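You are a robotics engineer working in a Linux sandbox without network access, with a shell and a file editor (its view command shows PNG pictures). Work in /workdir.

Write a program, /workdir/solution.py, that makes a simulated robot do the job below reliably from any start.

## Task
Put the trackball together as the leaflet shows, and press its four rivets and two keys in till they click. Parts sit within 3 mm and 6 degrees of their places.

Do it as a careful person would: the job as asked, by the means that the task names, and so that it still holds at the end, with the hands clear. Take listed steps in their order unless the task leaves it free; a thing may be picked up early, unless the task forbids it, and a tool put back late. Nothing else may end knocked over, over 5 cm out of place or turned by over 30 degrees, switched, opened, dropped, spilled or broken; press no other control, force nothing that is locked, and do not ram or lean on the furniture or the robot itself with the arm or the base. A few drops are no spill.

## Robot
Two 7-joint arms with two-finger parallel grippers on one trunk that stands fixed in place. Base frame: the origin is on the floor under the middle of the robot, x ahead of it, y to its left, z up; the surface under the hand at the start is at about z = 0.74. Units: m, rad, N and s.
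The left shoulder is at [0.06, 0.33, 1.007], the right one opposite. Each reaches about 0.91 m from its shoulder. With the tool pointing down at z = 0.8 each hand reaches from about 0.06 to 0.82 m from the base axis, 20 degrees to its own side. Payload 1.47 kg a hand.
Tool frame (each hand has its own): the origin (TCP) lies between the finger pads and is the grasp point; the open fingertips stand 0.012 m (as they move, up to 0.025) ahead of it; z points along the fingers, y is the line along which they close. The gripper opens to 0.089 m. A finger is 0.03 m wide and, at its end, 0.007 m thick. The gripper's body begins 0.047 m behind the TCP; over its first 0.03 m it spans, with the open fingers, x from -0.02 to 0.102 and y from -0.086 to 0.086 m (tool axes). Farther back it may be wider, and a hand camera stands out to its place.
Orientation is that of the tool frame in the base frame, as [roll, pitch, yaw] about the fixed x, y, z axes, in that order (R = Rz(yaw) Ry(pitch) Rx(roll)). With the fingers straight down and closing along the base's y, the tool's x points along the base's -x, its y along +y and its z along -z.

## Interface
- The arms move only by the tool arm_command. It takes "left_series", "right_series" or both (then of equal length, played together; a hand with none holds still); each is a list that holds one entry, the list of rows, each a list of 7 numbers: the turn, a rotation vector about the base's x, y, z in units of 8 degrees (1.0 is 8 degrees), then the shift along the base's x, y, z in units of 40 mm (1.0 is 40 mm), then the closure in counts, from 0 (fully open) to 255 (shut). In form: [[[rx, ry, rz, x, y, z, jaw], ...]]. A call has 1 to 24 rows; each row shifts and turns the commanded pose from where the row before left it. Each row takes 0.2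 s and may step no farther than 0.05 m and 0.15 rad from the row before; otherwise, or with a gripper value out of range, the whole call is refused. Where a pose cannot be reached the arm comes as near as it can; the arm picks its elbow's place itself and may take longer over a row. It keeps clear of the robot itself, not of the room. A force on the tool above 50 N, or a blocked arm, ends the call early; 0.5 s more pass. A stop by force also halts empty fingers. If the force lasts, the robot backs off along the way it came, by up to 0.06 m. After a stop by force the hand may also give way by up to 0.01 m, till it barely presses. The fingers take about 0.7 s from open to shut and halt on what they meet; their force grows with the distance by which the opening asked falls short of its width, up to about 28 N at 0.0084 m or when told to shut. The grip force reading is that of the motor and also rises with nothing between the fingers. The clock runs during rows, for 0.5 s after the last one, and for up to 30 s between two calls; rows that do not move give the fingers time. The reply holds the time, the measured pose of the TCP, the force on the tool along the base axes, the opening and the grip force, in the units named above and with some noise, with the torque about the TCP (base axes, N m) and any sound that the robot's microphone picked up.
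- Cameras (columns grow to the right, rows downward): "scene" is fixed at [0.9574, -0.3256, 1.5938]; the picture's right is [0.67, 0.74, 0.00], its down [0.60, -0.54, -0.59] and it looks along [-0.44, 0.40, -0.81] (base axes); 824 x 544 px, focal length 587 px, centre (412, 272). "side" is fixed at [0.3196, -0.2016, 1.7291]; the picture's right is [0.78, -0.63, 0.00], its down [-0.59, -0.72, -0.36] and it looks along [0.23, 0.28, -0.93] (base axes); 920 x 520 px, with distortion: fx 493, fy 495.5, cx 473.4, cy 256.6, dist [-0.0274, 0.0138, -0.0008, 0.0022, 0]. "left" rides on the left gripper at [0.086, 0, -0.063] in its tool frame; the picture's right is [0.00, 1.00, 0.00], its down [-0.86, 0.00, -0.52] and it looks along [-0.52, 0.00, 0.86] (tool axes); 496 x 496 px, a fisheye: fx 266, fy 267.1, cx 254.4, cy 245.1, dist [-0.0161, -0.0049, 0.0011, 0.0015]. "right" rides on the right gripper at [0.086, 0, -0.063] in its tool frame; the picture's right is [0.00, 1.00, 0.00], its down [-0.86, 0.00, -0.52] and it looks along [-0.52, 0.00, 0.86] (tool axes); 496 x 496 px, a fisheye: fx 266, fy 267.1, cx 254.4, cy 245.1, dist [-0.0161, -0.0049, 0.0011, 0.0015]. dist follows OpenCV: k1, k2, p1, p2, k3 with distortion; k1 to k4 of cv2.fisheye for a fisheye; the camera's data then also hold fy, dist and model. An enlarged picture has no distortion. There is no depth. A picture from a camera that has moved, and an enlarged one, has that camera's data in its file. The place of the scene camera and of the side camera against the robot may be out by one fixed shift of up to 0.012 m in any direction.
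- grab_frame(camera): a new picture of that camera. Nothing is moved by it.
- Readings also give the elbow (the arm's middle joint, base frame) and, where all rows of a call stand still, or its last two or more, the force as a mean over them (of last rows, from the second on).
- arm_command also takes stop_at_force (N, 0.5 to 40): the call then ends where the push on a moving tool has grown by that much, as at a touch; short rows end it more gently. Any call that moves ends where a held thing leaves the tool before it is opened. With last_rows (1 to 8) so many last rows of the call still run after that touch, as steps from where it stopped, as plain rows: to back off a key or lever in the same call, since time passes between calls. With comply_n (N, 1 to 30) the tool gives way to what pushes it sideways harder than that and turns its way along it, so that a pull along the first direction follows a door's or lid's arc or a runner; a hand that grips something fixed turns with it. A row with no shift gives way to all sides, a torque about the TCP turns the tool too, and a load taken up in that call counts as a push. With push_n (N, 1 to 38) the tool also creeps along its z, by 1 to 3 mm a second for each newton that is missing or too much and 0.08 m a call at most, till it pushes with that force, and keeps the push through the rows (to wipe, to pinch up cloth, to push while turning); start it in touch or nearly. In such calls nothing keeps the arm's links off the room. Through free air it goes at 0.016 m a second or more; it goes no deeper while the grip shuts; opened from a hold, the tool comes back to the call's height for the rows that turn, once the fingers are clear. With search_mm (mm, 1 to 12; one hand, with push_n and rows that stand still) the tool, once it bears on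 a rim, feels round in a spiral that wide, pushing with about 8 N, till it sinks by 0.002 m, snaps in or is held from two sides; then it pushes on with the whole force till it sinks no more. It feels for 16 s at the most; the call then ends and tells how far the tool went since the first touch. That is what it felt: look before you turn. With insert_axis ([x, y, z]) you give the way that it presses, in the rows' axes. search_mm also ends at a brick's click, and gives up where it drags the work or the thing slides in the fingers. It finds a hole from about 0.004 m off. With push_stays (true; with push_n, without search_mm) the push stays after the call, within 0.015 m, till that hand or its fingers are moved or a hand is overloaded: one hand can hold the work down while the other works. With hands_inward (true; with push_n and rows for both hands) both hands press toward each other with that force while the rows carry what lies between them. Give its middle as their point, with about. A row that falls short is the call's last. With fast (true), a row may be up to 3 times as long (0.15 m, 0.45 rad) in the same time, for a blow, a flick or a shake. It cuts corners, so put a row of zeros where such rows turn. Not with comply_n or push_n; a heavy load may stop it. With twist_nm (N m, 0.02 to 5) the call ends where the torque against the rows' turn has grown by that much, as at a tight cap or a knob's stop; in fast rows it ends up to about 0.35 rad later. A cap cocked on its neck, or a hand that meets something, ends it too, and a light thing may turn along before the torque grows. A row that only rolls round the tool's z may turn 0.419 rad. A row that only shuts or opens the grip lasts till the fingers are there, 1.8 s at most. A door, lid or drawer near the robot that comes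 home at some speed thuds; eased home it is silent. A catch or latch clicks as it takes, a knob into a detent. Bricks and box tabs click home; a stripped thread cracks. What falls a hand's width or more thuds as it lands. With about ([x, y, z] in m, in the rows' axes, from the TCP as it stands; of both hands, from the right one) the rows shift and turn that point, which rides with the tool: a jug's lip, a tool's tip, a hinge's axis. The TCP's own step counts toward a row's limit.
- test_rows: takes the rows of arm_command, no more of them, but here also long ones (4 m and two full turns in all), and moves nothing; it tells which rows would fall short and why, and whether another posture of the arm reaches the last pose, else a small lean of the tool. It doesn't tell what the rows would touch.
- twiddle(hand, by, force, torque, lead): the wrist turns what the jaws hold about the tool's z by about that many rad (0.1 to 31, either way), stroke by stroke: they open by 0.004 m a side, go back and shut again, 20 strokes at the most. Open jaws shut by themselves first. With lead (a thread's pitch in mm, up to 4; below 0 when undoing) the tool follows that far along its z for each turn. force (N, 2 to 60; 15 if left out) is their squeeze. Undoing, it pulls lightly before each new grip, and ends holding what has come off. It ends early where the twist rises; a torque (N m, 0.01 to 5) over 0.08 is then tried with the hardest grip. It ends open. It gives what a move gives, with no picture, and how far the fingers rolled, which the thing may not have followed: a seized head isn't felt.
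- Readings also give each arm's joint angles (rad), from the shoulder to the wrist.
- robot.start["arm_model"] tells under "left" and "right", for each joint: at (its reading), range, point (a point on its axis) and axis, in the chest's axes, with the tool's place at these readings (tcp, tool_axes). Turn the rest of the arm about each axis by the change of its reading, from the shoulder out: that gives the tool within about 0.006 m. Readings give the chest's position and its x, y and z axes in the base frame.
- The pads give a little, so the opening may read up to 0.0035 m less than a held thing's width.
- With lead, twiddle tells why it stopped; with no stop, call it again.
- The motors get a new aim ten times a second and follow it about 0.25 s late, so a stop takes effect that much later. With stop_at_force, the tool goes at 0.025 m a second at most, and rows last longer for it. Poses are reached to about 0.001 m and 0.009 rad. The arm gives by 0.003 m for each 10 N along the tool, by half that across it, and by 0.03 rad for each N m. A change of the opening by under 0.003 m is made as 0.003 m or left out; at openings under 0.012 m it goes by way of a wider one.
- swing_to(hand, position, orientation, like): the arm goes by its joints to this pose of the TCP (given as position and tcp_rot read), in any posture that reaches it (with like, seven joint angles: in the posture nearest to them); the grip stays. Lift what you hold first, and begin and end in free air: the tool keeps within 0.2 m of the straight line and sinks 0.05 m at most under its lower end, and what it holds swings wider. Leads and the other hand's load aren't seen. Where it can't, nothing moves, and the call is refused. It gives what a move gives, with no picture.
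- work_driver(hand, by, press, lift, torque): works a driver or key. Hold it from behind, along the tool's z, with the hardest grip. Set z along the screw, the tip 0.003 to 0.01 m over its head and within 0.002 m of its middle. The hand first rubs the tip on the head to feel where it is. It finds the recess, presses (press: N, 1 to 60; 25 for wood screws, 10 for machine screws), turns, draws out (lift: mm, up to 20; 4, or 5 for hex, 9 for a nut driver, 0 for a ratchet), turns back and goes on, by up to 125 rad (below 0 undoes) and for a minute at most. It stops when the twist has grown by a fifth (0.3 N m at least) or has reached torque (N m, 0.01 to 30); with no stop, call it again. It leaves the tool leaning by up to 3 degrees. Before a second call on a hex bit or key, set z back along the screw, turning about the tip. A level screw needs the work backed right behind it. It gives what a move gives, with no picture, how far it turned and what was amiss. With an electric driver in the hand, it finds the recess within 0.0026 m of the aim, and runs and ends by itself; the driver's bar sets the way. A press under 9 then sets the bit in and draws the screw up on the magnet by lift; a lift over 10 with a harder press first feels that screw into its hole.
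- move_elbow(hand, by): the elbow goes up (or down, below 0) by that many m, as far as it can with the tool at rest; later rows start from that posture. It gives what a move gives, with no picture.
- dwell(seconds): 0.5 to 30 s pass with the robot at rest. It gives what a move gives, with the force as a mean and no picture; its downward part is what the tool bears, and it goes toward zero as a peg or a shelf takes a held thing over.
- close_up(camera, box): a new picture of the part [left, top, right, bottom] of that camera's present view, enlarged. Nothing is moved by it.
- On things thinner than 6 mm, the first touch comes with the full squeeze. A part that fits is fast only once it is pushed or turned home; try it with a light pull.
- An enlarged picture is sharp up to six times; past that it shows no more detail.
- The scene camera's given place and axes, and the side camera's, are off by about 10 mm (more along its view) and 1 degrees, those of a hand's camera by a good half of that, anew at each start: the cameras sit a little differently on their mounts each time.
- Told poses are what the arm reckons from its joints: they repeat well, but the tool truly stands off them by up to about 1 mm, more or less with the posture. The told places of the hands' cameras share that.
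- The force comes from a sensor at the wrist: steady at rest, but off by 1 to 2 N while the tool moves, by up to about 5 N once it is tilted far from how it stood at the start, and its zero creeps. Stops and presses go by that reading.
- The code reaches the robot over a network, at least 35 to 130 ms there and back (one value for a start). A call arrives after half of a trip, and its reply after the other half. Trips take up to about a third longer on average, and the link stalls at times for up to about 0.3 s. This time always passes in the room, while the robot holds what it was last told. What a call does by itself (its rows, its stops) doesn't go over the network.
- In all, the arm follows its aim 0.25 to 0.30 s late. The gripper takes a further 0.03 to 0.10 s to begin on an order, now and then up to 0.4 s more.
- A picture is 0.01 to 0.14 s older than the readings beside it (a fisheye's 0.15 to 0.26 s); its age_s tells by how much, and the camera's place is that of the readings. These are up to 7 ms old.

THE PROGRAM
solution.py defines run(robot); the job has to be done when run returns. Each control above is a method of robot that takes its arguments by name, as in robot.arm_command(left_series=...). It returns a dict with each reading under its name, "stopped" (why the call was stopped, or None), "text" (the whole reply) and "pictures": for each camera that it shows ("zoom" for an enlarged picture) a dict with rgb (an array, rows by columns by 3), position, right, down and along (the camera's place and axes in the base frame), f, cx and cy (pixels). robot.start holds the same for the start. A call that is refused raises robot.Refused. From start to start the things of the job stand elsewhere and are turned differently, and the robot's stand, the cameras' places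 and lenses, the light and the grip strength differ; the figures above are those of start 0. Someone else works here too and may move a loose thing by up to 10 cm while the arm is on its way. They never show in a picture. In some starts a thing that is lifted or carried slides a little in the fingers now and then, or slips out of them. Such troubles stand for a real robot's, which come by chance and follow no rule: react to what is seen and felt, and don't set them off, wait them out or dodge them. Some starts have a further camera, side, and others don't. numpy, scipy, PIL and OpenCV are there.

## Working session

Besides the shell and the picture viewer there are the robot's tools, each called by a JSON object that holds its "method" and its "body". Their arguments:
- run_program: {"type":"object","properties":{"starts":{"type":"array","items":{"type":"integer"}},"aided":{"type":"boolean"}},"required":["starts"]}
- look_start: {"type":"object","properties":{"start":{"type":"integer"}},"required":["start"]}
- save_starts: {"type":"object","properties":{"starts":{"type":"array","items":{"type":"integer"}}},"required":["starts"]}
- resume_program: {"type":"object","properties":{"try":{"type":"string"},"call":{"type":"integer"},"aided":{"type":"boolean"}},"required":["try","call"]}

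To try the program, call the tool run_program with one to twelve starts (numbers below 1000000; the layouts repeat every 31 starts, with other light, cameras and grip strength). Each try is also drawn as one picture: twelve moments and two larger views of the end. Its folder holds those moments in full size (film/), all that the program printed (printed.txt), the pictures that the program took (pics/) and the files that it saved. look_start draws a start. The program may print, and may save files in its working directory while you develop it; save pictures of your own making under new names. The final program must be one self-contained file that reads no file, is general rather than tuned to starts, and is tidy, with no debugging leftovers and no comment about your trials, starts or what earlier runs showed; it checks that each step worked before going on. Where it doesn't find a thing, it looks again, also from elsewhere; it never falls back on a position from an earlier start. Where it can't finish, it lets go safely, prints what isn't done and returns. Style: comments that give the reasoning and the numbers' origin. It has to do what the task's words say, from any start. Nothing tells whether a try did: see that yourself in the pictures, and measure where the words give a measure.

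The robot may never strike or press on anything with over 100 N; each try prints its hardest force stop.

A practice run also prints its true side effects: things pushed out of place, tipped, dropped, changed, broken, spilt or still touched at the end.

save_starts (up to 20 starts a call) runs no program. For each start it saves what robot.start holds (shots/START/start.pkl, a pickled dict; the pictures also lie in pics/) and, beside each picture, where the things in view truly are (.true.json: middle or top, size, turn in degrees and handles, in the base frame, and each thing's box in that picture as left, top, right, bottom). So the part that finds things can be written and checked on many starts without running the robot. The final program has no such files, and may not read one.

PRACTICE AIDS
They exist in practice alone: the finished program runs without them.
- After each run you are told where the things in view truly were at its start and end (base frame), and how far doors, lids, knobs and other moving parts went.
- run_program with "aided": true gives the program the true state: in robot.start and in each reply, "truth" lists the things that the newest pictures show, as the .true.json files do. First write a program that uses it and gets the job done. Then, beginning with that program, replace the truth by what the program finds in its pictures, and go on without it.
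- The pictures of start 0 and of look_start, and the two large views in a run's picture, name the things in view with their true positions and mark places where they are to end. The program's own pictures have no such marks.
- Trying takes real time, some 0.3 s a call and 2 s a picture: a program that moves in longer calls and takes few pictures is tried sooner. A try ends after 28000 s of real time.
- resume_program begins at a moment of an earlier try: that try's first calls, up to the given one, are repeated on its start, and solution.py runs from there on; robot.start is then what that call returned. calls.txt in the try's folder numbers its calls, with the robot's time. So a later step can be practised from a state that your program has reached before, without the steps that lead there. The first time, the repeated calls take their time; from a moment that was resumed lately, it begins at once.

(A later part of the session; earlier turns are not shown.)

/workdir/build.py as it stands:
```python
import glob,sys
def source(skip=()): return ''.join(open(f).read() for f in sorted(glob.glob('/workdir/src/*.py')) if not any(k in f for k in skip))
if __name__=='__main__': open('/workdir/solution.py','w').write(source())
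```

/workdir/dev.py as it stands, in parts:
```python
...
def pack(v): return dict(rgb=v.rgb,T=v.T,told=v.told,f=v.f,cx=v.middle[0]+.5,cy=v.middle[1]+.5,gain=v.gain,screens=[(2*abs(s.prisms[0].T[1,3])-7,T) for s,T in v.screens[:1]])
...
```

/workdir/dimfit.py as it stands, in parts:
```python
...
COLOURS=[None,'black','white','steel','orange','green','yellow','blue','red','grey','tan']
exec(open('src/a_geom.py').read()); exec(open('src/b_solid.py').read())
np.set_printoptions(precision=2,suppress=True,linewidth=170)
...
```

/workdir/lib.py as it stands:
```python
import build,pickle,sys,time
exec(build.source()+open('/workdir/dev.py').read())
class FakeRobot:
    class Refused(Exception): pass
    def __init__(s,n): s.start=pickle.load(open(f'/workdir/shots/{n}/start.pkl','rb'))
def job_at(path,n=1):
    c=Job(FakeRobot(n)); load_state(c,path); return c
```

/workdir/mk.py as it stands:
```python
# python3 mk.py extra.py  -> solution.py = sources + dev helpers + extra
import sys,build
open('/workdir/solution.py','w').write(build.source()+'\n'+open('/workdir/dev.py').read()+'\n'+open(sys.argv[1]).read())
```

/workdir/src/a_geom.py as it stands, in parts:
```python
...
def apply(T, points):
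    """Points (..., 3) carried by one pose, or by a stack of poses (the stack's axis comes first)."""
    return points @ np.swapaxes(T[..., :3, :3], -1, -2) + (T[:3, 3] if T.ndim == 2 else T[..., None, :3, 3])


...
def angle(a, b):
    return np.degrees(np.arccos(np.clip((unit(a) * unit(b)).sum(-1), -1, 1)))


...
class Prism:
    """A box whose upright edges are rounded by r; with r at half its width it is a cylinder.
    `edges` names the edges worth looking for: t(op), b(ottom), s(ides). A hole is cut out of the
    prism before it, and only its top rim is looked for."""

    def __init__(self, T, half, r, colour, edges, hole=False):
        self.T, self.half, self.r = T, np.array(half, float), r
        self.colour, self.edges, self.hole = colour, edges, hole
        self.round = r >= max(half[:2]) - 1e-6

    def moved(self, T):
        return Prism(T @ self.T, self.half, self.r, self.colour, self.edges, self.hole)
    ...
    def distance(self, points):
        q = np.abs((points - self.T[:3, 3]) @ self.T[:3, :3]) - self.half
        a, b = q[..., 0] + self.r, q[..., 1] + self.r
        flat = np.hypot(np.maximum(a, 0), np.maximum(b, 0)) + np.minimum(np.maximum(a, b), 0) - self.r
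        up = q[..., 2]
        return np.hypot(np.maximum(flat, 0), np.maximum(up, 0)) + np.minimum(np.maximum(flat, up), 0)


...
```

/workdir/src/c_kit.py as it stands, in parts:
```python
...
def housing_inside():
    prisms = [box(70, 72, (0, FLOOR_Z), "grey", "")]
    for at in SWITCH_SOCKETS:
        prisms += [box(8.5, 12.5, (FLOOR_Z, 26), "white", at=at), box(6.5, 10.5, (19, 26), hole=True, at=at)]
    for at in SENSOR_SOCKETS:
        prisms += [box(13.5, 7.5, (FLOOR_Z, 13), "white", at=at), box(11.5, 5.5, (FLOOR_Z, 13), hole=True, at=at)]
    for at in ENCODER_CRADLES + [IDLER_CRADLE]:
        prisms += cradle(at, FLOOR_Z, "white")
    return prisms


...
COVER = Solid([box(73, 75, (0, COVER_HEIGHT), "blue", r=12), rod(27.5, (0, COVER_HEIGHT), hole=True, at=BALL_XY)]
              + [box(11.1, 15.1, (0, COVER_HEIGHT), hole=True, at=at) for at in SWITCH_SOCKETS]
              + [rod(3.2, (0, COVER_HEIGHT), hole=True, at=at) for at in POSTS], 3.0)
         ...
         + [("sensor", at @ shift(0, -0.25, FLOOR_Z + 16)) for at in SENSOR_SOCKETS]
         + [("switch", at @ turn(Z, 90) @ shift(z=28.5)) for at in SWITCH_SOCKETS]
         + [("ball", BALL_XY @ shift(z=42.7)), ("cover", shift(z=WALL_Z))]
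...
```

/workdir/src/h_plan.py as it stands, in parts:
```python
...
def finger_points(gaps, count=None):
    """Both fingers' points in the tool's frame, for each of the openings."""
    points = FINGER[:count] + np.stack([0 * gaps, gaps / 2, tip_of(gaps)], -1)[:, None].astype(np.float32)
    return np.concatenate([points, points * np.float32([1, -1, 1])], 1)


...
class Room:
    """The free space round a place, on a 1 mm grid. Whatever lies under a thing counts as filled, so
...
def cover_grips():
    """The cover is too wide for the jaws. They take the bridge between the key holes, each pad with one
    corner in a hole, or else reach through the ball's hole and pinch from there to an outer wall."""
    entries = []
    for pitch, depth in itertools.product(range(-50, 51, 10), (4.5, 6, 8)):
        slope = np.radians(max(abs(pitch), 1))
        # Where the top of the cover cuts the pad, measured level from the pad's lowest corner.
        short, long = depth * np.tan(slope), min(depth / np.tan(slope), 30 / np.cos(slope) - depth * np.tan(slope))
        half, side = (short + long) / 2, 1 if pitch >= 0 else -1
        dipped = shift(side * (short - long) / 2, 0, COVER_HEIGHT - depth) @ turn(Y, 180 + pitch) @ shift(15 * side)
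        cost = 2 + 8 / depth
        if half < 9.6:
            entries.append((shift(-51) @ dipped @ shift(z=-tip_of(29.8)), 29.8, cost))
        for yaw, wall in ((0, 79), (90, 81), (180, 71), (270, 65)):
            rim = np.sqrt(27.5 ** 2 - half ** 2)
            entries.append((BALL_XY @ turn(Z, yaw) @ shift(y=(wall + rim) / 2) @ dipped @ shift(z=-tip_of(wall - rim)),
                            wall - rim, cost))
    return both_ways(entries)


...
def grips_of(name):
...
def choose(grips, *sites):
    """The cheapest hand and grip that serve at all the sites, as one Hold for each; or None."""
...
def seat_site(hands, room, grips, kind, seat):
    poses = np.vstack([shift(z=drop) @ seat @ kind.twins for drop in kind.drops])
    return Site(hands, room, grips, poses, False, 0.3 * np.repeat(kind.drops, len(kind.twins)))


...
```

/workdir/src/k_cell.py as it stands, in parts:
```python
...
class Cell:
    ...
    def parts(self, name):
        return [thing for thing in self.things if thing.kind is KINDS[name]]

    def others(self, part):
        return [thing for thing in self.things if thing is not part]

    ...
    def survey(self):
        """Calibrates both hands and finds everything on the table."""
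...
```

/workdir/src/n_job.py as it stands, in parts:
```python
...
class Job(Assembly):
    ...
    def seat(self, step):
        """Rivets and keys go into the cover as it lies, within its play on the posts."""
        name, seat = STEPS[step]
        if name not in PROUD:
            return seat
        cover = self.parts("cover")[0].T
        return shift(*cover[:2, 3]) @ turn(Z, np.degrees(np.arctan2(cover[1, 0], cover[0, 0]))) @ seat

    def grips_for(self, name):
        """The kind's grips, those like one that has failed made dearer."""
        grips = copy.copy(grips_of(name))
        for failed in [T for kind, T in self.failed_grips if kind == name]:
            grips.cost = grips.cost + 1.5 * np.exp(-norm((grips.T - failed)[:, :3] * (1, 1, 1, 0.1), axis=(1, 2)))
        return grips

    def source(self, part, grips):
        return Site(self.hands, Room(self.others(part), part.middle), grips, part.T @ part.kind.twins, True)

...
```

```bash
cd /workdir && sed -i 's/dipped = shift(side \* (short - long) \/ 2/dipped = shift(side * (long - short) \/ 2/' src/h_plan.py && sed -i 's/shift(z=28.5)) for at in SWITCH_SOCKETS/shift(z=30)) for at in SWITCH_SOCKETS/; s/box(6.5, 10.5, (19, 26)/box(6.5, 10.5, (20, 26)/' src/c_kit.py && cat > t11.py <<'E'
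from lib import *
g=grips_of('cover')
for T,w,cst in list(zip(g.T,g.width,g.cost))[:len(g.T)//2]:
    pts=apply(T,finger_points(np.array([w+7]))[0]); p0=apply(T,finger_points(np.array([w+.2]))[0])
    print(round(w,1),angle(T[:3,2],-Z).round(),'depth',(33-p0[:,2].min()).round(1),'clear open',COVER.distance(pts).min().round(2),'shut',COVER.distance(p0).min().round(2),end=' | ' if w>29.9 or w<29.7 else '\n')
E
python3 t11.py | cut -c1-150 | head -40
cat > t12.py <<'E'
from lib import *
for n in (959,977,995,1128):
    c=job_at(f'runs/022_start1/state{n}.pkl'); step=min(set(range(15))-set(c.done)); seat=c.seat(step)
    grips=c.grips_for('rivet'); print('state',n,'step',step,seat[:3,3],len(grips.T))
    for part in [p for p in c.parts('rivet') if p.seat is None]:
        goal=seat_site(c.hands,Room(c.others(part),seat[:3,3]),grips,part.kind,seat); src=c.source(part,grips)
        tot=grips.cost+src.cost.min(2)+goal.cost.min(2)
        print('  ',part.middle,part.T[:3,2],'src',np.isfinite(src.cost.min(2)).sum(1),'goal',np.isfinite(goal.cost.min(2)).sum(1),'both',np.isfinite(tot).sum(1),bool(choose(grips,src,goal)),bool(choose(grips,src)),bool(choose(grips,goal)))
E
python3 t12.py
```

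```text
29.8 50.0 depth 4.5 clear open 0.32 shut 0.01
51.9 50.0 depth 4.5 clear open 0.62 shut 0.02 | 53.9 50.0 depth 4.5 clear open 0.57 shut 0.02 | 43.9 50.0 depth 4.5 clear open 0.63 shut 0.02 | 37.9 5
52.2 50.0 depth 6.0 clear open 0.02 shut 0.1 | 54.2 50.0 depth 6.0 clear open 0.07 shut 0.1 | 44.2 50.0 depth 6.0 clear open 0.18 shut 0.1 | 38.2 50.0
52.7 50.0 depth 8.0 clear open 0.5 shut 0.1 | 54.7 50.0 depth 8.0 clear open 0.55 shut 0.1 | 44.7 50.0 depth 8.0 clear open 0.31 shut 0.1 | 38.7 50.0 
51.9 40.0 depth 4.5 clear open 0.08 shut 0.1 | 53.9 40.0 depth 4.5 clear open 0.02 shut 0.1 | 43.9 40.0 depth 4.5 clear open 0.1 shut 0.1 | 37.9 40.0 
52.2 40.0 depth 6.0 clear open 0.12 shut 0.1 | 54.2 40.0 depth 6.0 clear open 0.18 shut 0.1 | 44.2 40.0 depth 6.0 clear open 0.1 shut 0.1 | 38.2 40.0 
52.7 40.0 depth 8.0 clear open 0.28 shut 0.03 | 54.7 40.0 depth 8.0 clear open 0.34 shut 0.03 | 44.7 40.0 depth 8.0 clear open 0.05 shut 0.03 | 38.7 4
52.0 30.0 depth 4.5 clear open 0.4 shut 0.1 | 54.0 30.0 depth 4.5 clear open 0.33 shut 0.1 | 44.0 30.0 depth 4.5 clear open 0.25 shut 0.1 | 38.0 30.0 
52.4 30.0 depth 6.0 clear open 0.12 shut 0.03 | 54.4 30.0 depth 6.0 clear open 0.18 shut 0.03 | 44.4 30.0 depth 6.0 clear open 0.14 shut 0.02 | 38.4 3
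53.1 30.0 depth 8.0 clear open 0.14 shut 0.03 | 55.1 30.0 depth 8.0 clear open 0.21 shut 0.03 | 45.1 30.0 depth 8.0 clear open 0.12 shut 0.02 | 39.1 3
52.4 20.0 depth 4.5 clear open 0.13 shut 0.1 | 54.4 20.0 depth 4.5 clear open 0.21 shut 0.1 | 44.4 20.0 depth 4.5 clear open 0.15 shut 0.1 | 38.4 20.0
53.1 20.0 depth 6.0 clear open 0.03 shut 0.1 | 55.1 20.0 depth 6.0 clear open 0.1 shut 0.1 | 45.1 20.0 depth 6.0 clear open 0.21 shut 0.1 | 39.1 20.0 
52.4 20.0 depth 4.5 clear open 0.13 shut 0.1 | 54.4 20.0 depth 4.5 clear open 0.21 shut 0.1 | 44.4 20.0 depth 4.5 clear open 0.15 shut 0.1 | 38.4 20.0
53.1 20.0 depth 6.0 clear open 0.03 shut 0.1 | 55.1 20.0 depth 6.0 clear open 0.1 shut 0.1 | 45.1 20.0 depth 6.0 clear open 0.21 shut 0.1 | 39.1 20.0 
52.0 30.0 depth 4.5 clear open 0.4 shut 0.1 | 54.0 30.0 depth 4.5 clear open 0.33 shut 0.1 | 44.0 30.0 depth 4.5 clear open 0.25 shut 0.1 | 38.0 30.0 
52.4 30.0 depth 6.0 clear open 0.12 shut 0.03 | 54.4 30.0 depth 6.0 clear open 0.18 shut 0.03 | 44.4 30.0 depth 6.0 clear open 0.14 shut 0.02 | 38.4 3
53.1 30.0 depth 8.0 clear open 0.14 shut 0.03 | 55.1 30.0 depth 8.0 clear open 0.21 shut 0.03 | 45.1 30.0 depth 8.0 clear open 0.12 shut 0.02 | 39.1 3
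51.9 40.0 depth 4.5 clear open 0.08 shut 0.1 | 53.9 40.0 depth 4.5 clear open 0.02 shut 0.1 | 43.9 40.0 depth 4.5 clear open 0.1 shut 0.1 | 37.9 40.0 
52.2 40.0 depth 6.0 clear open 0.12 shut 0.1 | 54.2 40.0 depth 6.0 clear open 0.18 shut 0.1 | 44.2 40.0 depth 6.0 clear open 0.1 shut 0.1 | 38.2 40.0 
52.7 40.0 depth 8.0 clear open 0.28 shut 0.03 | 54.7 40.0 depth 8.0 clear open 0.34 shut 0.03 | 44.7 40.0 depth 8.0 clear open 0.05 shut 0.03 | 38.7 4
51.9 50.0 depth 4.5 clear open 0.62 shut 0.02 | 53.9 50.0 depth 4.5 clear open 0.57 shut 0.02 | 43.9 50.0 depth 4.5 clear open 0.63 shut 0.02 | 37.9 5
52.2 50.0 depth 6.0 clear open 0.02 shut 0.1 | 54.2 50.0 depth 6.0 clear open 0.07 shut 0.1 | 44.2 50.0 depth 6.0 clear open 0.18 shut 0.1 | 38.2 50.0
52.7 50.0 depth 8.0 clear open 0.5 shut 0.1 | 54.7 50.0 depth 8.0 clear open 0.55 shut 0.1 | 44.7 50.0 depth 8.0 clear open 0.31 shut 0.1 | 38.7 50.0 
state 959 step 10 [-61.28  62.84  53.5 ] 1012
   [-109.71 -133.77    6.99] [ 0.59 -0.81  0.01] src [0 0] goal [196 196] both [0 0] False False True
   [ -17.78 -113.36    6.94] [-0.97  0.22  0.05] src [0 0] goal [196 196] both [0 0] False False True
   [ -39.73 -168.92    6.96] [0.73 0.68 0.02] src [ 0 82] goal [196 196] both [0 0] False True True
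state 977 step 10 [-61.28  62.84  53.5 ] 1012
   [-109.71 -133.77    6.99] [ 0.59 -0.81  0.01] src [0 0] goal [196 196] both [0 0] False False True
   [ -17.78 -113.36    6.94] [-0.97  0.22  0.05] src [0 0] goal [196 196] both [0 0] False False True
   [-146.06  -61.06    6.94] [-0.71 -0.71  0.  ] src [80 80] goal [196 196] both [0 0] False True True
state 995 step 10 [-61.28  62.84  53.5 ] 1012
   [-109.71 -133.77    6.99] [ 0.59 -0.81  0.01] src [0 0] goal [196 196] both [0 0] False False True
   [ -17.78 -113.36    6.94] [-0.97  0.22  0.05] src [0 0] goal [196 196] both [0 0] False False True
   [-146.06   43.94    6.94] [-0.71 -0.71  0.  ] src [92 91] goal [196 196] both [0 0] False True True
state 1128 step 11 [ 60.7  -63.18  53.5 ] 1012
   [-109.71 -133.77    6.99] [ 0.59 -0.81  0.01] src [0 0] goal [132 188] both [0 0] False False True
   [ -17.78 -113.36    6.94] [-0.97  0.22  0.05] src [0 0] goal [132 188] both [0 0] False False True
```

```bash
cd /workdir && cat r1.py data.py t8.py t10.py; ls v | head -50; ls runs; du -sh runs; df -h . | tail -1
```

```text
def run(robot):
    c=Cell(robot); L,R=c.hands; c.park(R); c.find_housing(); close=[]
    for h in c.hands:
        c.survey(h); c.park(h)
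    print('time',L.readings['time_s'])
    pickle.dump(dict(views=[pack(v) for v in c.views],cal=[(h.base,h.mount) for h in c.hands],start={k:v for k,v in robot.start.items()}),open('log.pkl','wb'))
import glob,re
RUNS={int(re.search(r'start(\d+)',f)[1]):f for f in sorted(glob.glob('/workdir/runs/01[5-9]_start*/log.pkl'))}
def load(s):
    D=pickle.load(open(RUNS[s],'rb')); return D,[unpack(d) for d in D['views']]
import build,sys,truth; exec(build.source()); exec(open('dev.py').read()); exec(open('data.py').read())
N={'encoder':'encoder','idler':'idler','sensor':'sensor','switch':'switch','key':'key','rivet':'rivet','yellow ball':'ball','cover':'cover'}
for s in map(int,sys.argv[1:]):
    D,V=load(s); H=np.r_[truth.housing_of(s),750]; t0=time.process_time()
    for v in V: balance(v)
    W=[Thing(BOARD,np.eye(4)),Thing(HOUSING,np.eye(4)),Thing(FIXTURES,np.eye(4)),Thing(TRAY,shift(117.5,422,-10)),Thing(LEAFLET,shift(215,-40,-10))]
    tr=[(N[k],np.array(t['centre'])*1000-H) for t in truth.things(s) for k in N if k in t['name']]; line=''
    for kind in KINDS.values():
        t1=time.process_time(); F=find(kind,kind.count,V,W,np.array([-15.,0,5]),(235,445)); line+=f' {kind.name}({time.process_time()-t1:.0f}s)'
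        for th in F:
            q=th.quality; W.append(th); e=min([norm(th.middle-c) for k,c in tr if k==kind.name]+[99]); line+=f' {q:.2f}'+(f'!!{e:.0f}@{th.middle.round()}' if e>2.5 else '')
        if len(F)<kind.count: line+=' MISSING'
    print(s,line,flush=True)
    pickle.dump([(t.kind.name,t.T) for t in W if t.kind],open(f'v/found{s}.pkl','wb'))
import build,sys,truth; exec(build.source()); exec(open('dev.py').read()); exec(open('data.py').read())
t0=time.process_time(); print({k:len(grips_of(k).T) for k in KINDS},time.process_time()-t0)
for s in map(int,sys.argv[1:]):
    D=pickle.load(open(RUNS[s],'rb'))
    class Rb: start=D['start']
    c=Cell(Rb())
    for h,(b,m) in zip(c.hands,D['cal']): h.base,h.mount=b,m
    W=[Thing(BOARD,np.eye(4)),Thing(HOUSING,np.eye(4)),Thing(FIXTURES,np.eye(4)),Thing(TRAY,shift(117.5,422,-10)),Thing(LEAFLET,shift(215,-40,-10))]
    W+=[Thing(KINDS[k].solid,KINDS[k].squared(T),KINDS[k]) for k,T in pickle.load(open(f'v/found{s}.pkl','rb'))]
    print('== start',s,c.hands[0].base[:3,3]); t0=time.process_time()
    for name,seat in STEPS:
        kind=KINDS[name]; G=grips_of(name); part=[t for t in W if t.kind is kind and t.seat is None][0]; others=[t for t in W if t is not part]; t1=time.process_time()
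        goal=Site(c.hands,Room(others,seat[:3,3]),G,np.vstack([shift(z=d)@seat@kind.twins for d in kind.drops]),False,np.repeat(kind.drops,len(kind.twins))*.3)
        src=Site(c.hands,Room(others,part.middle),G,part.T@kind.twins,True)
        p=choose(G,src,goal)
        if p: a,b=p; print(f'{name} {a.hand.side[0]} w{a.width:.0f} cost {a.cost:.1f}+{b.cost:.1f} lean {angle(a.tool[:3,2],-Z):.0f},{angle(b.tool[:3,2],-Z):.0f} drop {b.pose[2,3]-seat[2,3]:.0f} {time.process_time()-t1:.0f}s',end=' | ')
        else: print(name,'NONE',part.middle.round(),part.T[:3,2].round(1),np.isfinite(src.cost).sum(),np.isfinite(goal.cost).sum(),f'{time.process_time()-t1:.0f}s',end=' | ')
        part.T=part.seat=seat
    print(time.process_time()-t0,flush=True)
found1.pkl
found10.pkl
found11.pkl
found12.pkl
found13.pkl
found2.pkl
found22.pkl
found3.pkl
found4.pkl
found5.pkl
found6.pkl
found7.pkl
found8.pkl
found9.pkl
m0.png
m1.png
m2.png
003_start5
004_start5
005_start5
006_start14
007_start14
008_start14
009_start29
009_start6
010_start0
011_start0
012_start0
013_start0
014_start0
015_start22
015_start4
015_start5
015_start6
016_start1
016_start10
016_start11
016_start12
016_start13
016_start2
016_start22
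016_start3
016_start5
016_start7
016_start8
016_start9
017_start1
018_start1
019_start1
020_start1
021_start1
022_start1
1.7G	runs
/dev/vda        252G  3.3G   78G   5% /
```

```bash
cd /workdir && python3 - <<'E'
import re
s=open('src/a_geom.py').read()
s=s.replace('''        q = np.abs((points - self.T[:3, 3]) @ self.T[:3, :3]) - self.half
''','''        local = (points - self.T[:3, 3]) @ self.T[:3, :3]
        q = np.abs(local) - self.half
''').replace('''        up = q[..., 2]
''','''        up = -local[..., 2] - self.half[2] if self.hole else q[..., 2]
''').replace('''A hole is cut out of the
    prism before it, and only its top rim is looked for."""''','''A hole is cut out of the
    prism before it; it is open at its top, and only that rim is looked for."""''')
open('src/a_geom.py','w').write(s)
E
cat > r1.py <<'E'
def run(robot):
    c=Job(robot); L,R=c.hands; keep=[]
    ts=c.take_stock
    c.take_stock=lambda views,*a: keep.extend(views)
    c.survey()
    pickle.dump(dict(views=[pack(v) for v in keep],cal=[(h.base,h.mount) for h in c.hands],start={k:v for k,v in robot.start.items()}),open('log.pkl','wb'))
    print('time',L.readings['time_s'])
E
python3 mk.py r1.py
```

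```text
(no output)
```

{"method": "run_program", "body": {"starts": [14,15,16,17,18,19,20,21,23,24,25,26]}}

```text
start 14: the program ran to its end; ended at 51 s after 74 calls; force stops 0; side effects: none; picture: runs/023_start14/film.png
truly, at the start (base frame, m): encoder roller middle [0.699, 0.076, 0.755], turned -179.0 degrees; encoder roller middle [0.7, 0.206, 0.756], turned 19.0 degrees; idler roller middle [0.443, 0.142, 0.758], turned -64.0 degrees; optical sensor middle [0.681, 0.326, 0.766], turned -29.0 degrees; optical sensor middle [0.397, 0.126, 0.766], turned -47.0 degrees; click switch middle [0.379, 0.282, 0.746], turned -89.0 degrees; click switch middle [0.426, 0.012, 0.76], turned 66.0 degrees; yellow ball middle [0.566, 0.216, 0.779], turned -179.0 degrees; trackball cover middle [0.605, -0.079, 0.766], turned -173.0 degrees; push rivet middle [0.466, -0.117, 0.757], turned 103.0 degrees; push rivet middle [0.452, -0.262, 0.745], turned 127.0 degrees; push rivet middle [0.453, -0.215, 0.757], turned -87.0 degrees; push rivet middle [0.443, -0.043, 0.757], turned -50.0 degrees; click key middle [0.481, -0.018, 0.76], turned -86.0 degrees; click key middle [0.436, -0.167, 0.76], turned 15.0 degrees; trackball housing middle [0.57, 0.09, 0.777], turned -90.0 degrees
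truly, at the end (base frame, m): encoder roller middle [0.699, 0.076, 0.755], turned -179.0 degrees; encoder roller middle [0.7, 0.206, 0.756], turned 19.0 degrees; idler roller middle [0.443, 0.142, 0.758], turned -64.0 degrees; optical sensor middle [0.681, 0.326, 0.766], turned -29.0 degrees; optical sensor middle [0.397, 0.126, 0.766], turned -47.0 degrees; click switch middle [0.379, 0.282, 0.746], turned -89.0 degrees; click switch middle [0.426, 0.012, 0.76], turned 66.0 degrees; yellow ball middle [0.566, 0.216, 0.779], turned -179.0 degrees; trackball cover middle [0.605, -0.079, 0.766], turned -173.0 degrees; push rivet middle [0.466, -0.117, 0.757], turned 103.0 degrees; push rivet middle [0.452, -0.262, 0.745], turned 127.0 degrees; push rivet middle [0.453, -0.215, 0.757], turned -87.0 degrees; push rivet middle [0.443, -0.043, 0.757], turned -50.0 degrees; click key middle [0.481, -0.018, 0.76], turned -86.0 degrees; click key middle [0.436, -0.167, 0.76], turned 15.0 degrees; trackball housing middle [0.57, 0.09, 0.777], turned -90.0 degrees
time 50.5

start 15: the program ran to its end; ended at 53 s after 74 calls; force stops 0; side effects: none; picture: runs/023_start15/film.png
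truly, at the start (base frame, m): encoder roller middle [0.484, 0.174, 0.76], turned -145.0 degrees; encoder roller middle [0.488, 0.247, 0.76], turned 46.0 degrees; idler roller middle [0.726, 0.296, 0.758], turned 31.0 degrees; optical sensor middle [0.65, 0.376, 0.751], turned 78.0 degrees; optical sensor middle [0.499, 0.041, 0.766], turned 131.0 degrees; click switch middle [0.431, 0.257, 0.75], turned 97.0 degrees; click switch middle [0.741, 0.034, 0.76], turned 10.0 degrees; yellow ball middle [0.624, 0.226, 0.779], turned -176.0 degrees; trackball cover middle [0.683, -0.187, 0.766], turned -173.0 degrees; push rivet middle [0.558, -0.081, 0.757], turned -19.0 degrees; push rivet middle [0.567, -0.112, 0.757], turned -22.0 degrees; push rivet middle [0.578, -0.308, 0.745], turned -33.0 degrees; push rivet middle [0.557, -0.266, 0.757], turned 15.0 degrees; click key middle [0.49, -0.074, 0.76], turned 82.0 degrees; click key middle [0.566, -0.229, 0.76], turned 0.0 degrees; trackball housing middle [0.62, 0.04, 0.777], turned -90.0 degrees
truly, at the end (base frame, m): encoder roller middle [0.484, 0.174, 0.76], turned -145.0 degrees; encoder roller middle [0.488, 0.247, 0.76], turned 46.0 degrees; idler roller middle [0.726, 0.296, 0.758], turned 31.0 degrees; optical sensor middle [0.65, 0.376, 0.751], turned 78.0 degrees; optical sensor middle [0.499, 0.041, 0.766], turned 131.0 degrees; click switch middle [0.431, 0.257, 0.75], turned 97.0 degrees; click switch middle [0.741, 0.034, 0.76], turned 10.0 degrees; yellow ball middle [0.624, 0.226, 0.779], turned -176.0 degrees; trackball cover middle [0.683, -0.187, 0.766], turned -173.0 degrees; push rivet middle [0.558, -0.081, 0.757], turned -19.0 degrees; push rivet middle [0.567, -0.112, 0.757], turned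 -22.0 degrees; push rivet middle [0.578, -0.308, 0.745], turned -33.0 degrees; push rivet middle [0.557, -0.266, 0.757], turned 15.0 degrees; click key middle [0.49, -0.074, 0.76], turned 82.0 degrees; click key middle [0.566, -0.229, 0.76], turned 0.0 degrees; trackball housing middle [0.62, 0.04, 0.777], turned -90.0 degrees
time 52.6

start 16: the program ran to its end; ended at 51 s after 75 calls; force stops 0; side effects: none; picture: runs/023_start16/film.png
truly, at the start (base frame, m): encoder roller middle [0.451, 0.322, 0.76], turned -94.0 degrees; encoder roller middle [0.618, 0.187, 0.76], turned 73.0 degrees; idler roller middle [0.416, 0.301, 0.758], turned -101.0 degrees; optical sensor middle [0.51, 0.232, 0.766], turned -29.0 degrees; optical sensor middle [0.544, 0.312, 0.766], turned -124.0 degrees; click switch middle [0.673, 0.29, 0.76], turned 139.0 degrees; click switch middle [0.407, 0.222, 0.76], turned 41.0 degrees; yellow ball middle [0.367, 0.002, 0.769], turned -89.0 degrees; trackball cover middle [0.616, -0.183, 0.766], turned 80.0 degrees; push rivet middle [0.479, -0.267, 0.757], turned 37.0 degrees; push rivet middle [0.643, -0.064, 0.757], turned 15.0 degrees; push rivet middle [0.566, -0.072, 0.757], turned -13.0 degrees; push rivet middle [0.499, -0.317, 0.746], turned 37.0 degrees; click key middle [0.445, -0.12, 0.76], turned 16.0 degrees; click key middle [0.455, -0.193, 0.76], turned -90.0 degrees; trackball housing middle [0.57, 0.04, 0.777], turned -90.0 degrees
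truly, at the end (base frame, m): encoder roller middle [0.451, 0.322, 0.76], turned -94.0 degrees; encoder roller middle [0.618, 0.187, 0.76], turned 73.0 degrees; idler roller middle [0.416, 0.301, 0.758], turned -101.0 degrees; optical sensor middle [0.51, 0.232, 0.766], turned -29.0 degrees; optical sensor middle [0.544, 0.312, 0.766], turned -124.0 degrees; click switch middle [0.673, 0.29, 0.76], turned 139.0 degrees; click switch middle [0.407, 0.222, 0.76], turned 41.0 degrees; yellow ball middle [0.367, 0.002, 0.769], turned -89.0 degrees; trackball cover middle [0.616, -0.183, 0.766], turned 80.0 degrees; push rivet middle [0.479, -0.267, 0.757], turned 37.0 degrees; push rivet middle [0.643, -0.064, 0.757], turned 15.0 degrees; push rivet middle [0.566, -0.072, 0.757], turned -13.0 degrees; push rivet middle [0.499, -0.317, 0.746], turned 37.0 degrees; click key middle [0.445, -0.12, 0.76], turned 16.0 degrees; click key middle [0.455, -0.193, 0.76], turned -90.0 degrees; trackball housing middle [0.57, 0.04, 0.777], turned -90.0 degrees
time 50.5

start 17: the program ran to its end; ended at 62 s after 76 calls; force stops 0; side effects: none; picture: runs/023_start17/film.png
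truly, at the start (base frame, m): encoder roller middle [0.646, 0.044, 0.763], turned 29.0 degrees; encoder roller middle [0.787, 0.026, 0.76], turned -79.0 degrees; idler roller middle [0.508, -0.023, 0.758], turned 115.0 degrees; optical sensor middle [0.482, 0.107, 0.756], turned -46.0 degrees; optical sensor middle [0.827, -0.031, 0.747], turned 104.0 degrees; click switch middle [0.609, 0.221, 0.754], turned -65.0 degrees; click switch middle [0.786, 0.121, 0.76], turned 114.0 degrees; yellow ball middle [0.511, -0.197, 0.779], turned 94.0 degrees; trackball cover middle [0.7, -0.315, 0.766], turned -90.0 degrees; push rivet middle [0.588, -0.209, 0.757], turned 82.0 degrees; push rivet middle [0.605, -0.454, 0.746], turned 8.0 degrees; push rivet middle [0.572, -0.501, 0.747], turned 113.0 degrees; push rivet middle [0.686, -0.437, 0.751], turned -169.0 degrees; click key middle [0.535, -0.28, 0.76], turned -90.0 degrees; click key middle [0.561, -0.372, 0.76], turned -153.0 degrees; trackball kit board middle [0.645, -0.11, 0.752], turned -90.0 degrees
truly, at the end (base frame, m): encoder roller middle [0.646, 0.044, 0.763], turned 29.0 degrees; encoder roller middle [0.787, 0.026, 0.76], turned -79.0 degrees; idler roller middle [0.508, -0.023, 0.758], turned 115.0 degrees; optical sensor middle [0.482, 0.107, 0.756], turned -46.0 degrees; optical sensor middle [0.827, -0.031, 0.747], turned 104.0 degrees; click switch middle [0.609, 0.221, 0.754], turned -65.0 degrees; click switch middle [0.786, 0.121, 0.76], turned 114.0 degrees; yellow ball middle [0.511, -0.197, 0.779], turned 94.0 degrees; trackball cover middle [0.7, -0.315, 0.766], turned -90.0 degrees; push rivet middle [0.588, -0.209, 0.757], turned 82.0 degrees; push rivet middle [0.605, -0.454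, 0.746], turned 8.0 degrees; push rivet middle [0.572, -0.501, 0.747], turned 113.0 degrees; push rivet middle [0.686, -0.437, 0.751], turned -169.0 degrees; click key middle [0.535, -0.28, 0.76], turned -90.0 degrees; click key middle [0.561, -0.372, 0.76], turned -153.0 degrees; trackball housing middle [0.67, -0.11, 0.777], turned -90.0 degrees
time 60.4

start 18: the program ran to its end; ended at 53 s after 74 calls; force stops 0; side effects: none; picture: runs/023_start18/film.png
truly, at the start (base frame, m): encoder roller middle [0.548, 0.164, 0.757], turned -29.0 degrees; encoder roller middle [0.874, 0.38, 0.75], turned -77.0 degrees; idler roller middle [0.734, 0.236, 0.758], turned -154.0 degrees; optical sensor middle [0.806, 0.426, 0.751], turned 103.0 degrees; optical sensor middle [0.507, 0.288, 0.747], turned -90.0 degrees; click switch middle [0.675, 0.3, 0.76], turned -145.0 degrees; click switch middle [0.523, 0.085, 0.75], turned -147.0 degrees; yellow ball middle [0.56, 0.394, 0.779], turned 132.0 degrees; trackball cover middle [0.75, -0.115, 0.766], turned -90.0 degrees; push rivet middle [0.595, -0.081, 0.757], turned -74.0 degrees; push rivet middle [0.678, -0.273, 0.745], turned -73.0 degrees; push rivet middle [0.713, -0.248, 0.751], turned -120.0 degrees; push rivet middle [0.593, -0.207, 0.757], turned 4.0 degrees; click key middle [0.593, -0.122, 0.76], turned -61.0 degrees; click key middle [0.588, -0.013, 0.76], turned -74.0 degrees; trackball kit board middle [0.695, 0.09, 0.752], turned -90.0 degrees
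truly, at the end (base frame, m): encoder roller middle [0.548, 0.164, 0.757], turned -29.0 degrees; encoder roller middle [0.874, 0.38, 0.75], turned -77.0 degrees; idler roller middle [0.734, 0.236, 0.758], turned -154.0 degrees; optical sensor middle [0.806, 0.426, 0.751], turned 103.0 degrees; optical sensor middle [0.507, 0.288, 0.747], turned -90.0 degrees; click switch middle [0.675, 0.3, 0.76], turned -145.0 degrees; click switch middle [0.523, 0.085, 0.75], turned -147.0 degrees; yellow ball middle [0.56, 0.394, 0.779], turned 132.0 degrees; trackball cover middle [0.75, -0.115, 0.766], turned -90.0 degrees; push rivet middle [0.595, -0.081, 0.757], turned -74.0 degrees; push rivet middle [0.678, -0.273, 0.745], turned -73.0 degrees; push rivet middle [0.713, -0.248, 0.751], turned -120.0 degrees; push rivet middle [0.593, -0.207, 0.757], turned 4.0 degrees; click key middle [0.593, -0.122, 0.76], turned -61.0 degrees; click key middle [0.588, -0.013, 0.76], turned -74.0 degrees; trackball housing middle [0.72, 0.09, 0.777], turned -90.0 degrees
time 52.0

start 19: the program ran to its end; ended at 50 s after 74 calls; force stops 0; side effects: none; picture: runs/023_start19/film.png
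truly, at the start (base frame, m): encoder roller middle [0.433, 0.218, 0.756], turned 178.0 degrees; encoder roller middle [0.515, 0.24, 0.76], turned 89.0 degrees; idler roller middle [0.619, 0.167, 0.758], turned 105.0 degrees; optical sensor middle [0.475, 0.048, 0.766], turned 121.0 degrees; optical sensor middle [0.654, 0.346, 0.766], turned -46.0 degrees; click switch middle [0.45, 0.34, 0.76], turned -73.0 degrees; click switch middle [0.619, 0.232, 0.76], turned 135.0 degrees; yellow ball middle [0.447, 0.132, 0.779], turned -27.0 degrees; trackball cover middle [0.667, -0.167, 0.766], turned 3.0 degrees; push rivet middle [0.495, -0.15, 0.757], turned 79.0 degrees; push rivet middle [0.679, -0.063, 0.757], turned -151.0 degrees; push rivet middle [0.61, -0.3, 0.745], turned 147.0 degrees; push rivet middle [0.647, -0.272, 0.757], turned -177.0 degrees; click key middle [0.493, -0.103, 0.76], turned -32.0 degrees; click key middle [0.507, -0.299, 0.75], turned -144.0 degrees; trackball housing middle [0.62, 0.04, 0.777], turned -90.0 degrees
truly, at the end (base frame, m): encoder roller middle [0.433, 0.218, 0.756], turned 178.0 degrees; encoder roller middle [0.515, 0.24, 0.76], turned 89.0 degrees; idler roller middle [0.619, 0.167, 0.758], turned 105.0 degrees; optical sensor middle [0.475, 0.048, 0.766], turned 121.0 degrees; optical sensor middle [0.654, 0.346, 0.766], turned -46.0 degrees; click switch middle [0.45, 0.34, 0.76], turned -73.0 degrees; click switch middle [0.619, 0.232, 0.76], turned 135.0 degrees; yellow ball middle [0.447, 0.132, 0.779], turned -27.0 degrees; trackball cover middle [0.667, -0.167, 0.766], turned 3.0 degrees; push rivet middle [0.495, -0.15, 0.757], turned 79.0 degrees; push rivet middle [0.679, -0.063, 0.757], turned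 -151.0 degrees; push rivet middle [0.61, -0.3, 0.745], turned 147.0 degrees; push rivet middle [0.647, -0.272, 0.757], turned -177.0 degrees; click key middle [0.493, -0.103, 0.76], turned -32.0 degrees; click key middle [0.507, -0.299, 0.75], turned -144.0 degrees; trackball housing middle [0.62, 0.04, 0.777], turned -90.0 degrees
time 49.1

start 20: the program ran to its end; ended at 55 s after 74 calls; force stops 0; side effects: none; picture: runs/023_start20/film.png
truly, at the start (base frame, m): encoder roller middle [0.479, 0.351, 0.76], turned 164.0 degrees; encoder roller middle [0.57, 0.367, 0.756], turned 124.0 degrees; idler roller middle [0.701, 0.301, 0.754], turned 11.0 degrees; optical sensor middle [0.359, 0.155, 0.756], turned -86.0 degrees; optical sensor middle [0.436, 0.171, 0.766], turned -140.0 degrees; click switch middle [0.654, 0.353, 0.76], turned -67.0 degrees; click switch middle [0.475, 0.003, 0.76], turned -83.0 degrees; yellow ball middle [0.422, 0.009, 0.779], turned 172.0 degrees; trackball cover middle [0.6, -0.165, 0.766], turned -90.0 degrees; push rivet middle [0.49, -0.099, 0.761], turned -90.0 degrees; push rivet middle [0.519, -0.131, 0.757], turned 2.0 degrees; push rivet middle [0.438, -0.293, 0.746], turned 86.0 degrees; push rivet middle [0.489, -0.309, 0.747], turned -27.0 degrees; click key middle [0.435, -0.13, 0.76], turned -90.0 degrees; click key middle [0.456, -0.224, 0.76], turned 157.0 degrees; trackball housing middle [0.57, 0.04, 0.777], turned -90.0 degrees
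truly, at the end (base frame, m): encoder roller middle [0.479, 0.351, 0.76], turned 164.0 degrees; encoder roller middle [0.57, 0.367, 0.756], turned 124.0 degrees; idler roller middle [0.701, 0.301, 0.754], turned 11.0 degrees; optical sensor middle [0.359, 0.155, 0.756], turned -86.0 degrees; optical sensor middle [0.436, 0.171, 0.766], turned -140.0 degrees; click switch middle [0.654, 0.353, 0.76], turned -67.0 degrees; click switch middle [0.475, 0.003, 0.76], turned -83.0 degrees; yellow ball middle [0.422, 0.009, 0.779], turned 172.0 degrees; trackball cover middle [0.6, -0.165, 0.766], turned -90.0 degrees; push rivet middle [0.49, -0.099, 0.761], turned -90.0 degrees; push rivet middle [0.519, -0.131, 0.757], turned 2.0 degrees; push rivet middle [0.438, -0.293, 0.746], turned 86.0 degrees; push rivet middle [0.489, -0.309, 0.747], turned -27.0 degrees; click key middle [0.435, -0.13, 0.76], turned -90.0 degrees; click key middle [0.456, -0.224, 0.76], turned 157.0 degrees; trackball housing middle [0.57, 0.04, 0.777], turned -90.0 degrees
time 53.7

start 21: the program ran to its end; ended at 51 s after 74 calls; force stops 0; side effects: none; picture: runs/023_start21/film.png
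truly, at the start (base frame, m): encoder roller middle [0.404, 0.212, 0.751], turned 40.0 degrees; encoder roller middle [0.496, 0.271, 0.76], turned -120.0 degrees; idler roller middle [0.412, 0.086, 0.748], turned -177.0 degrees; optical sensor middle [0.472, 0.348, 0.766], turned 150.0 degrees; optical sensor middle [0.498, 0.063, 0.766], turned 147.0 degrees; click switch middle [0.723, 0.059, 0.76], turned 15.0 degrees; click switch middle [0.476, 0.174, 0.76], turned 172.0 degrees; yellow ball middle [0.599, 0.318, 0.779], turned 161.0 degrees; trackball cover middle [0.65, -0.165, 0.766], turned -90.0 degrees; push rivet middle [0.494, -0.066, 0.757], turned -89.0 degrees; push rivet middle [0.479, -0.245, 0.757], turned -131.0 degrees; push rivet middle [0.644, -0.068, 0.757], turned -123.0 degrees; push rivet middle [0.615, -0.264, 0.757], turned -62.0 degrees; click key middle [0.485, -0.13, 0.76], turned -90.0 degrees; click key middle [0.527, -0.297, 0.75], turned 79.0 degrees; trackball housing middle [0.62, 0.04, 0.777], turned -90.0 degrees
truly, at the end (base frame, m): encoder roller middle [0.404, 0.212, 0.751], turned 40.0 degrees; encoder roller middle [0.496, 0.271, 0.76], turned -120.0 degrees; idler roller middle [0.412, 0.086, 0.748], turned -177.0 degrees; optical sensor middle [0.472, 0.348, 0.766], turned 150.0 degrees; optical sensor middle [0.498, 0.063, 0.766], turned 147.0 degrees; click switch middle [0.723, 0.059, 0.76], turned 15.0 degrees; click switch middle [0.476, 0.174, 0.76], turned 172.0 degrees; yellow ball middle [0.599, 0.318, 0.779], turned 161.0 degrees; trackball cover middle [0.65, -0.165, 0.766], turned -90.0 degrees; push rivet middle [0.494, -0.066, 0.757], turned -89.0 degrees; push rivet middle [0.479, -0.245,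 0.757], turned -131.0 degrees; push rivet middle [0.644, -0.068, 0.757], turned -123.0 degrees; push rivet middle [0.615, -0.264, 0.757], turned -62.0 degrees; click key middle [0.485, -0.13, 0.76], turned -90.0 degrees; click key middle [0.527, -0.297, 0.75], turned 79.0 degrees; trackball housing middle [0.62, 0.04, 0.777], turned -90.0 degrees
time 50.3

start 23: the program ran to its end; ended at 60 s after 75 calls; force stops 0; side effects: none; picture: runs/023_start23/film.png
truly, at the start (base frame, m): encoder roller middle [0.467, -0.023, 0.76], turned 154.0 degrees; encoder roller middle [0.654, 0.245, 0.76], turned -119.0 degrees; idler roller middle [0.412, 0.001, 0.748], turned -89.0 degrees; optical sensor middle [0.733, 0.139, 0.766], turned 127.0 degrees; optical sensor middle [0.775, 0.086, 0.751], turned 132.0 degrees; click switch middle [0.425, 0.072, 0.746], turned -60.0 degrees; click switch middle [0.433, -0.115, 0.75], turned -59.0 degrees; yellow ball middle [0.776, 0.229, 0.769], turned 19.0 degrees; trackball cover middle [0.65, -0.265, 0.766], turned -90.0 degrees; push rivet middle [0.493, -0.31, 0.757], turned 140.0 degrees; push rivet middle [0.667, -0.159, 0.757], turned -152.0 degrees; push rivet middle [0.541, -0.357, 0.757], turned 173.0 degrees; push rivet middle [0.548, -0.419, 0.745], turned 98.0 degrees; click key middle [0.652, -0.404, 0.753], turned -154.0 degrees; click key middle [0.481, -0.234, 0.76], turned 147.0 degrees; trackball housing middle [0.62, -0.06, 0.777], turned -90.0 degrees
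truly, at the end (base frame, m): encoder roller middle [0.467, -0.023, 0.76], turned 154.0 degrees; encoder roller middle [0.654, 0.245, 0.76], turned -119.0 degrees; idler roller middle [0.412, 0.001, 0.748], turned -89.0 degrees; optical sensor middle [0.733, 0.139, 0.766], turned 127.0 degrees; optical sensor middle [0.775, 0.086, 0.751], turned 132.0 degrees; click switch middle [0.425, 0.072, 0.746], turned -60.0 degrees; click switch middle [0.433, -0.115, 0.75], turned -59.0 degrees; yellow ball middle [0.776, 0.229, 0.769], turned 19.0 degrees; trackball cover middle [0.65, -0.265, 0.766], turned -90.0 degrees; push rivet middle [0.493, -0.31, 0.757], turned 140.0 degrees; push rivet middle [0.667, -0.159, 0.757], turned -152.0 degrees; push rivet middle [0.541, -0.357, 0.757], turned 173.0 degrees; push rivet middle [0.548, -0.419, 0.745], turned 98.0 degrees; click key middle [0.652, -0.404, 0.753], turned -154.0 degrees; click key middle [0.481, -0.234, 0.76], turned 147.0 degrees; trackball housing middle [0.62, -0.06, 0.777], turned -90.0 degrees
time 58.5

start 24: the program ran to its end; ended at 56 s after 74 calls; force stops 0; side effects: none; picture: runs/023_start24/film.png
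truly, at the start (base frame, m): encoder roller middle [0.752, 0.195, 0.756], turned 38.0 degrees; encoder roller middle [0.791, 0.04, 0.751], turned 69.0 degrees; idler roller middle [0.457, 0.108, 0.758], turned -38.0 degrees; optical sensor middle [0.625, 0.309, 0.766], turned -153.0 degrees; optical sensor middle [0.634, 0.17, 0.766], turned -105.0 degrees; click switch middle [0.668, 0.325, 0.75], turned 1.0 degrees; click switch middle [0.761, 0.311, 0.75], turned 95.0 degrees; yellow ball middle [0.494, 0.294, 0.779], turned -156.0 degrees; trackball cover middle [0.65, -0.215, 0.766], turned -90.0 degrees; push rivet middle [0.568, -0.316, 0.757], turned -35.0 degrees; push rivet middle [0.496, -0.2, 0.757], turned 29.0 degrees; push rivet middle [0.501, -0.323, 0.757], turned -50.0 degrees; push rivet middle [0.496, -0.115, 0.757], turned -55.0 degrees; click key middle [0.613, -0.344, 0.75], turned 5.0 degrees; click key middle [0.485, -0.25, 0.76], turned -90.0 degrees; trackball housing middle [0.62, -0.01, 0.777], turned -90.0 degrees
truly, at the end (base frame, m): encoder roller middle [0.752, 0.195, 0.756], turned 38.0 degrees; encoder roller middle [0.791, 0.04, 0.751], turned 69.0 degrees; idler roller middle [0.457, 0.108, 0.758], turned -38.0 degrees; optical sensor middle [0.625, 0.309, 0.766], turned -153.0 degrees; optical sensor middle [0.634, 0.17, 0.766], turned -105.0 degrees; click switch middle [0.668, 0.325, 0.75], turned 1.0 degrees; click switch middle [0.761, 0.311, 0.75], turned 95.0 degrees; yellow ball middle [0.494, 0.294, 0.779], turned -156.0 degrees; trackball cover middle [0.65, -0.215, 0.766], turned -90.0 degrees; push rivet middle [0.568, -0.316, 0.757], turned -35.0 degrees; push rivet middle [0.496, -0.2, 0.757], turned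 29.0 degrees; push rivet middle [0.501, -0.323, 0.757], turned -50.0 degrees; push rivet middle [0.496, -0.115, 0.757], turned -55.0 degrees; click key middle [0.613, -0.344, 0.75], turned 5.0 degrees; click key middle [0.485, -0.25, 0.76], turned -90.0 degrees; trackball housing middle [0.62, -0.01, 0.777], turned -90.0 degrees
time 54.8

start 25: the program ran to its end; ended at 52 s after 75 calls; force stops 0; side effects: none; picture: runs/023_start25/film.png
truly, at the start (base frame, m): encoder roller middle [0.47, 0.315, 0.755], turned -134.0 degrees; encoder roller middle [0.432, 0.023, 0.755], turned 34.0 degrees; idler roller middle [0.726, -0.071, 0.758], turned -98.0 degrees; optical sensor middle [0.583, 0.292, 0.766], turned -54.0 degrees; optical sensor middle [0.508, 0.244, 0.766], turned -143.0 degrees; click switch middle [0.484, 0.055, 0.76], turned -169.0 degrees; click switch middle [0.722, 0.235, 0.76], turned 122.0 degrees; yellow ball middle [0.603, 0.196, 0.779], turned -47.0 degrees; trackball cover middle [0.65, -0.215, 0.766], turned -90.0 degrees; push rivet middle [0.54, -0.149, 0.761], turned -90.0 degrees; push rivet middle [0.52, -0.357, 0.751], turned -72.0 degrees; push rivet middle [0.623, -0.12, 0.757], turned -2.0 degrees; push rivet middle [0.58, -0.363, 0.745], turned -145.0 degrees; click key middle [0.499, -0.102, 0.76], turned -101.0 degrees; click key middle [0.5, -0.222, 0.76], turned 174.0 degrees; trackball housing middle [0.62, -0.01, 0.777], turned -90.0 degrees
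truly, at the end (base frame, m): encoder roller middle [0.47, 0.315, 0.755], turned -134.0 degrees; encoder roller middle [0.432, 0.023, 0.755], turned 34.0 degrees; idler roller middle [0.726, -0.071, 0.758], turned -98.0 degrees; optical sensor middle [0.583, 0.292, 0.766], turned -54.0 degrees; optical sensor middle [0.508, 0.244, 0.766], turned -143.0 degrees; click switch middle [0.484, 0.055, 0.76], turned -169.0 degrees; click switch middle [0.722, 0.235, 0.76], turned 122.0 degrees; yellow ball middle [0.603, 0.196, 0.779], turned -47.0 degrees; trackball cover middle [0.65, -0.215, 0.766], turned -90.0 degrees; push rivet middle [0.54, -0.149, 0.761], turned -90.0 degrees; push rivet middle [0.52, -0.357, 0.751], turned -72.0 degrees; push rivet middle [0.623, -0.12, 0.757], turned -2.0 degrees; push rivet middle [0.58, -0.363, 0.745], turned -145.0 degrees; click key middle [0.499, -0.102, 0.76], turned -101.0 degrees; click key middle [0.5, -0.222, 0.76], turned 174.0 degrees; trackball housing middle [0.62, -0.01, 0.777], turned -90.0 degrees
time 51.4

start 26: the program ran to its end; ended at 57 s after 76 calls; force stops 0; side effects: none; picture: runs/023_start26/film.png
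truly, at the start (base frame, m): encoder roller middle [0.405, 0.097, 0.76], turned 93.0 degrees; encoder roller middle [0.451, -0.028, 0.76], turned -12.0 degrees; idler roller middle [0.37, -0.13, 0.748], turned 137.0 degrees; optical sensor middle [0.646, 0.277, 0.747], turned 0.0 degrees; optical sensor middle [0.509, 0.187, 0.766], turned 173.0 degrees; click switch middle [0.69, 0.222, 0.76], turned 157.0 degrees; click switch middle [0.499, 0.283, 0.75], turned -111.0 degrees; yellow ball middle [0.397, 0.226, 0.779], turned -4.0 degrees; trackball cover middle [0.6, -0.265, 0.766], turned -90.0 degrees; push rivet middle [0.461, -0.155, 0.757], turned 36.0 degrees; push rivet middle [0.428, -0.246, 0.757], turned 15.0 degrees; push rivet middle [0.607, -0.17, 0.757], turned -88.0 degrees; push rivet middle [0.6, -0.368, 0.757], turned 38.0 degrees; click key middle [0.463, -0.42, 0.75], turned 0.0 degrees; click key middle [0.435, -0.3, 0.76], turned -90.0 degrees; trackball housing middle [0.57, -0.06, 0.777], turned -90.0 degrees
truly, at the end (base frame, m): encoder roller middle [0.405, 0.097, 0.76], turned 93.0 degrees; encoder roller middle [0.451, -0.028, 0.76], turned -12.0 degrees; idler roller middle [0.37, -0.13, 0.748], turned 137.0 degrees; optical sensor middle [0.646, 0.277, 0.747], turned 0.0 degrees; optical sensor middle [0.509, 0.187, 0.766], turned 173.0 degrees; click switch middle [0.69, 0.222, 0.76], turned 157.0 degrees; click switch middle [0.499, 0.283, 0.75], turned -111.0 degrees; yellow ball middle [0.397, 0.226, 0.779], turned -4.0 degrees; trackball cover middle [0.6, -0.265, 0.766], turned -90.0 degrees; push rivet middle [0.461, -0.155, 0.757], turned 36.0 degrees; push rivet middle [0.428, -0.246, 0.757], turned 15.0 degrees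; push rivet middle [0.607, -0.17, 0.757], turned -88.0 degrees; push rivet middle [0.6, -0.368, 0.757], turned 38.0 degrees; click key middle [0.463, -0.42, 0.75], turned 0.0 degrees; click key middle [0.435, -0.3, 0.76], turned -90.0 degrees; trackball housing middle [0.57, -0.06, 0.777], turned -90.0 degrees
time 56.0
```

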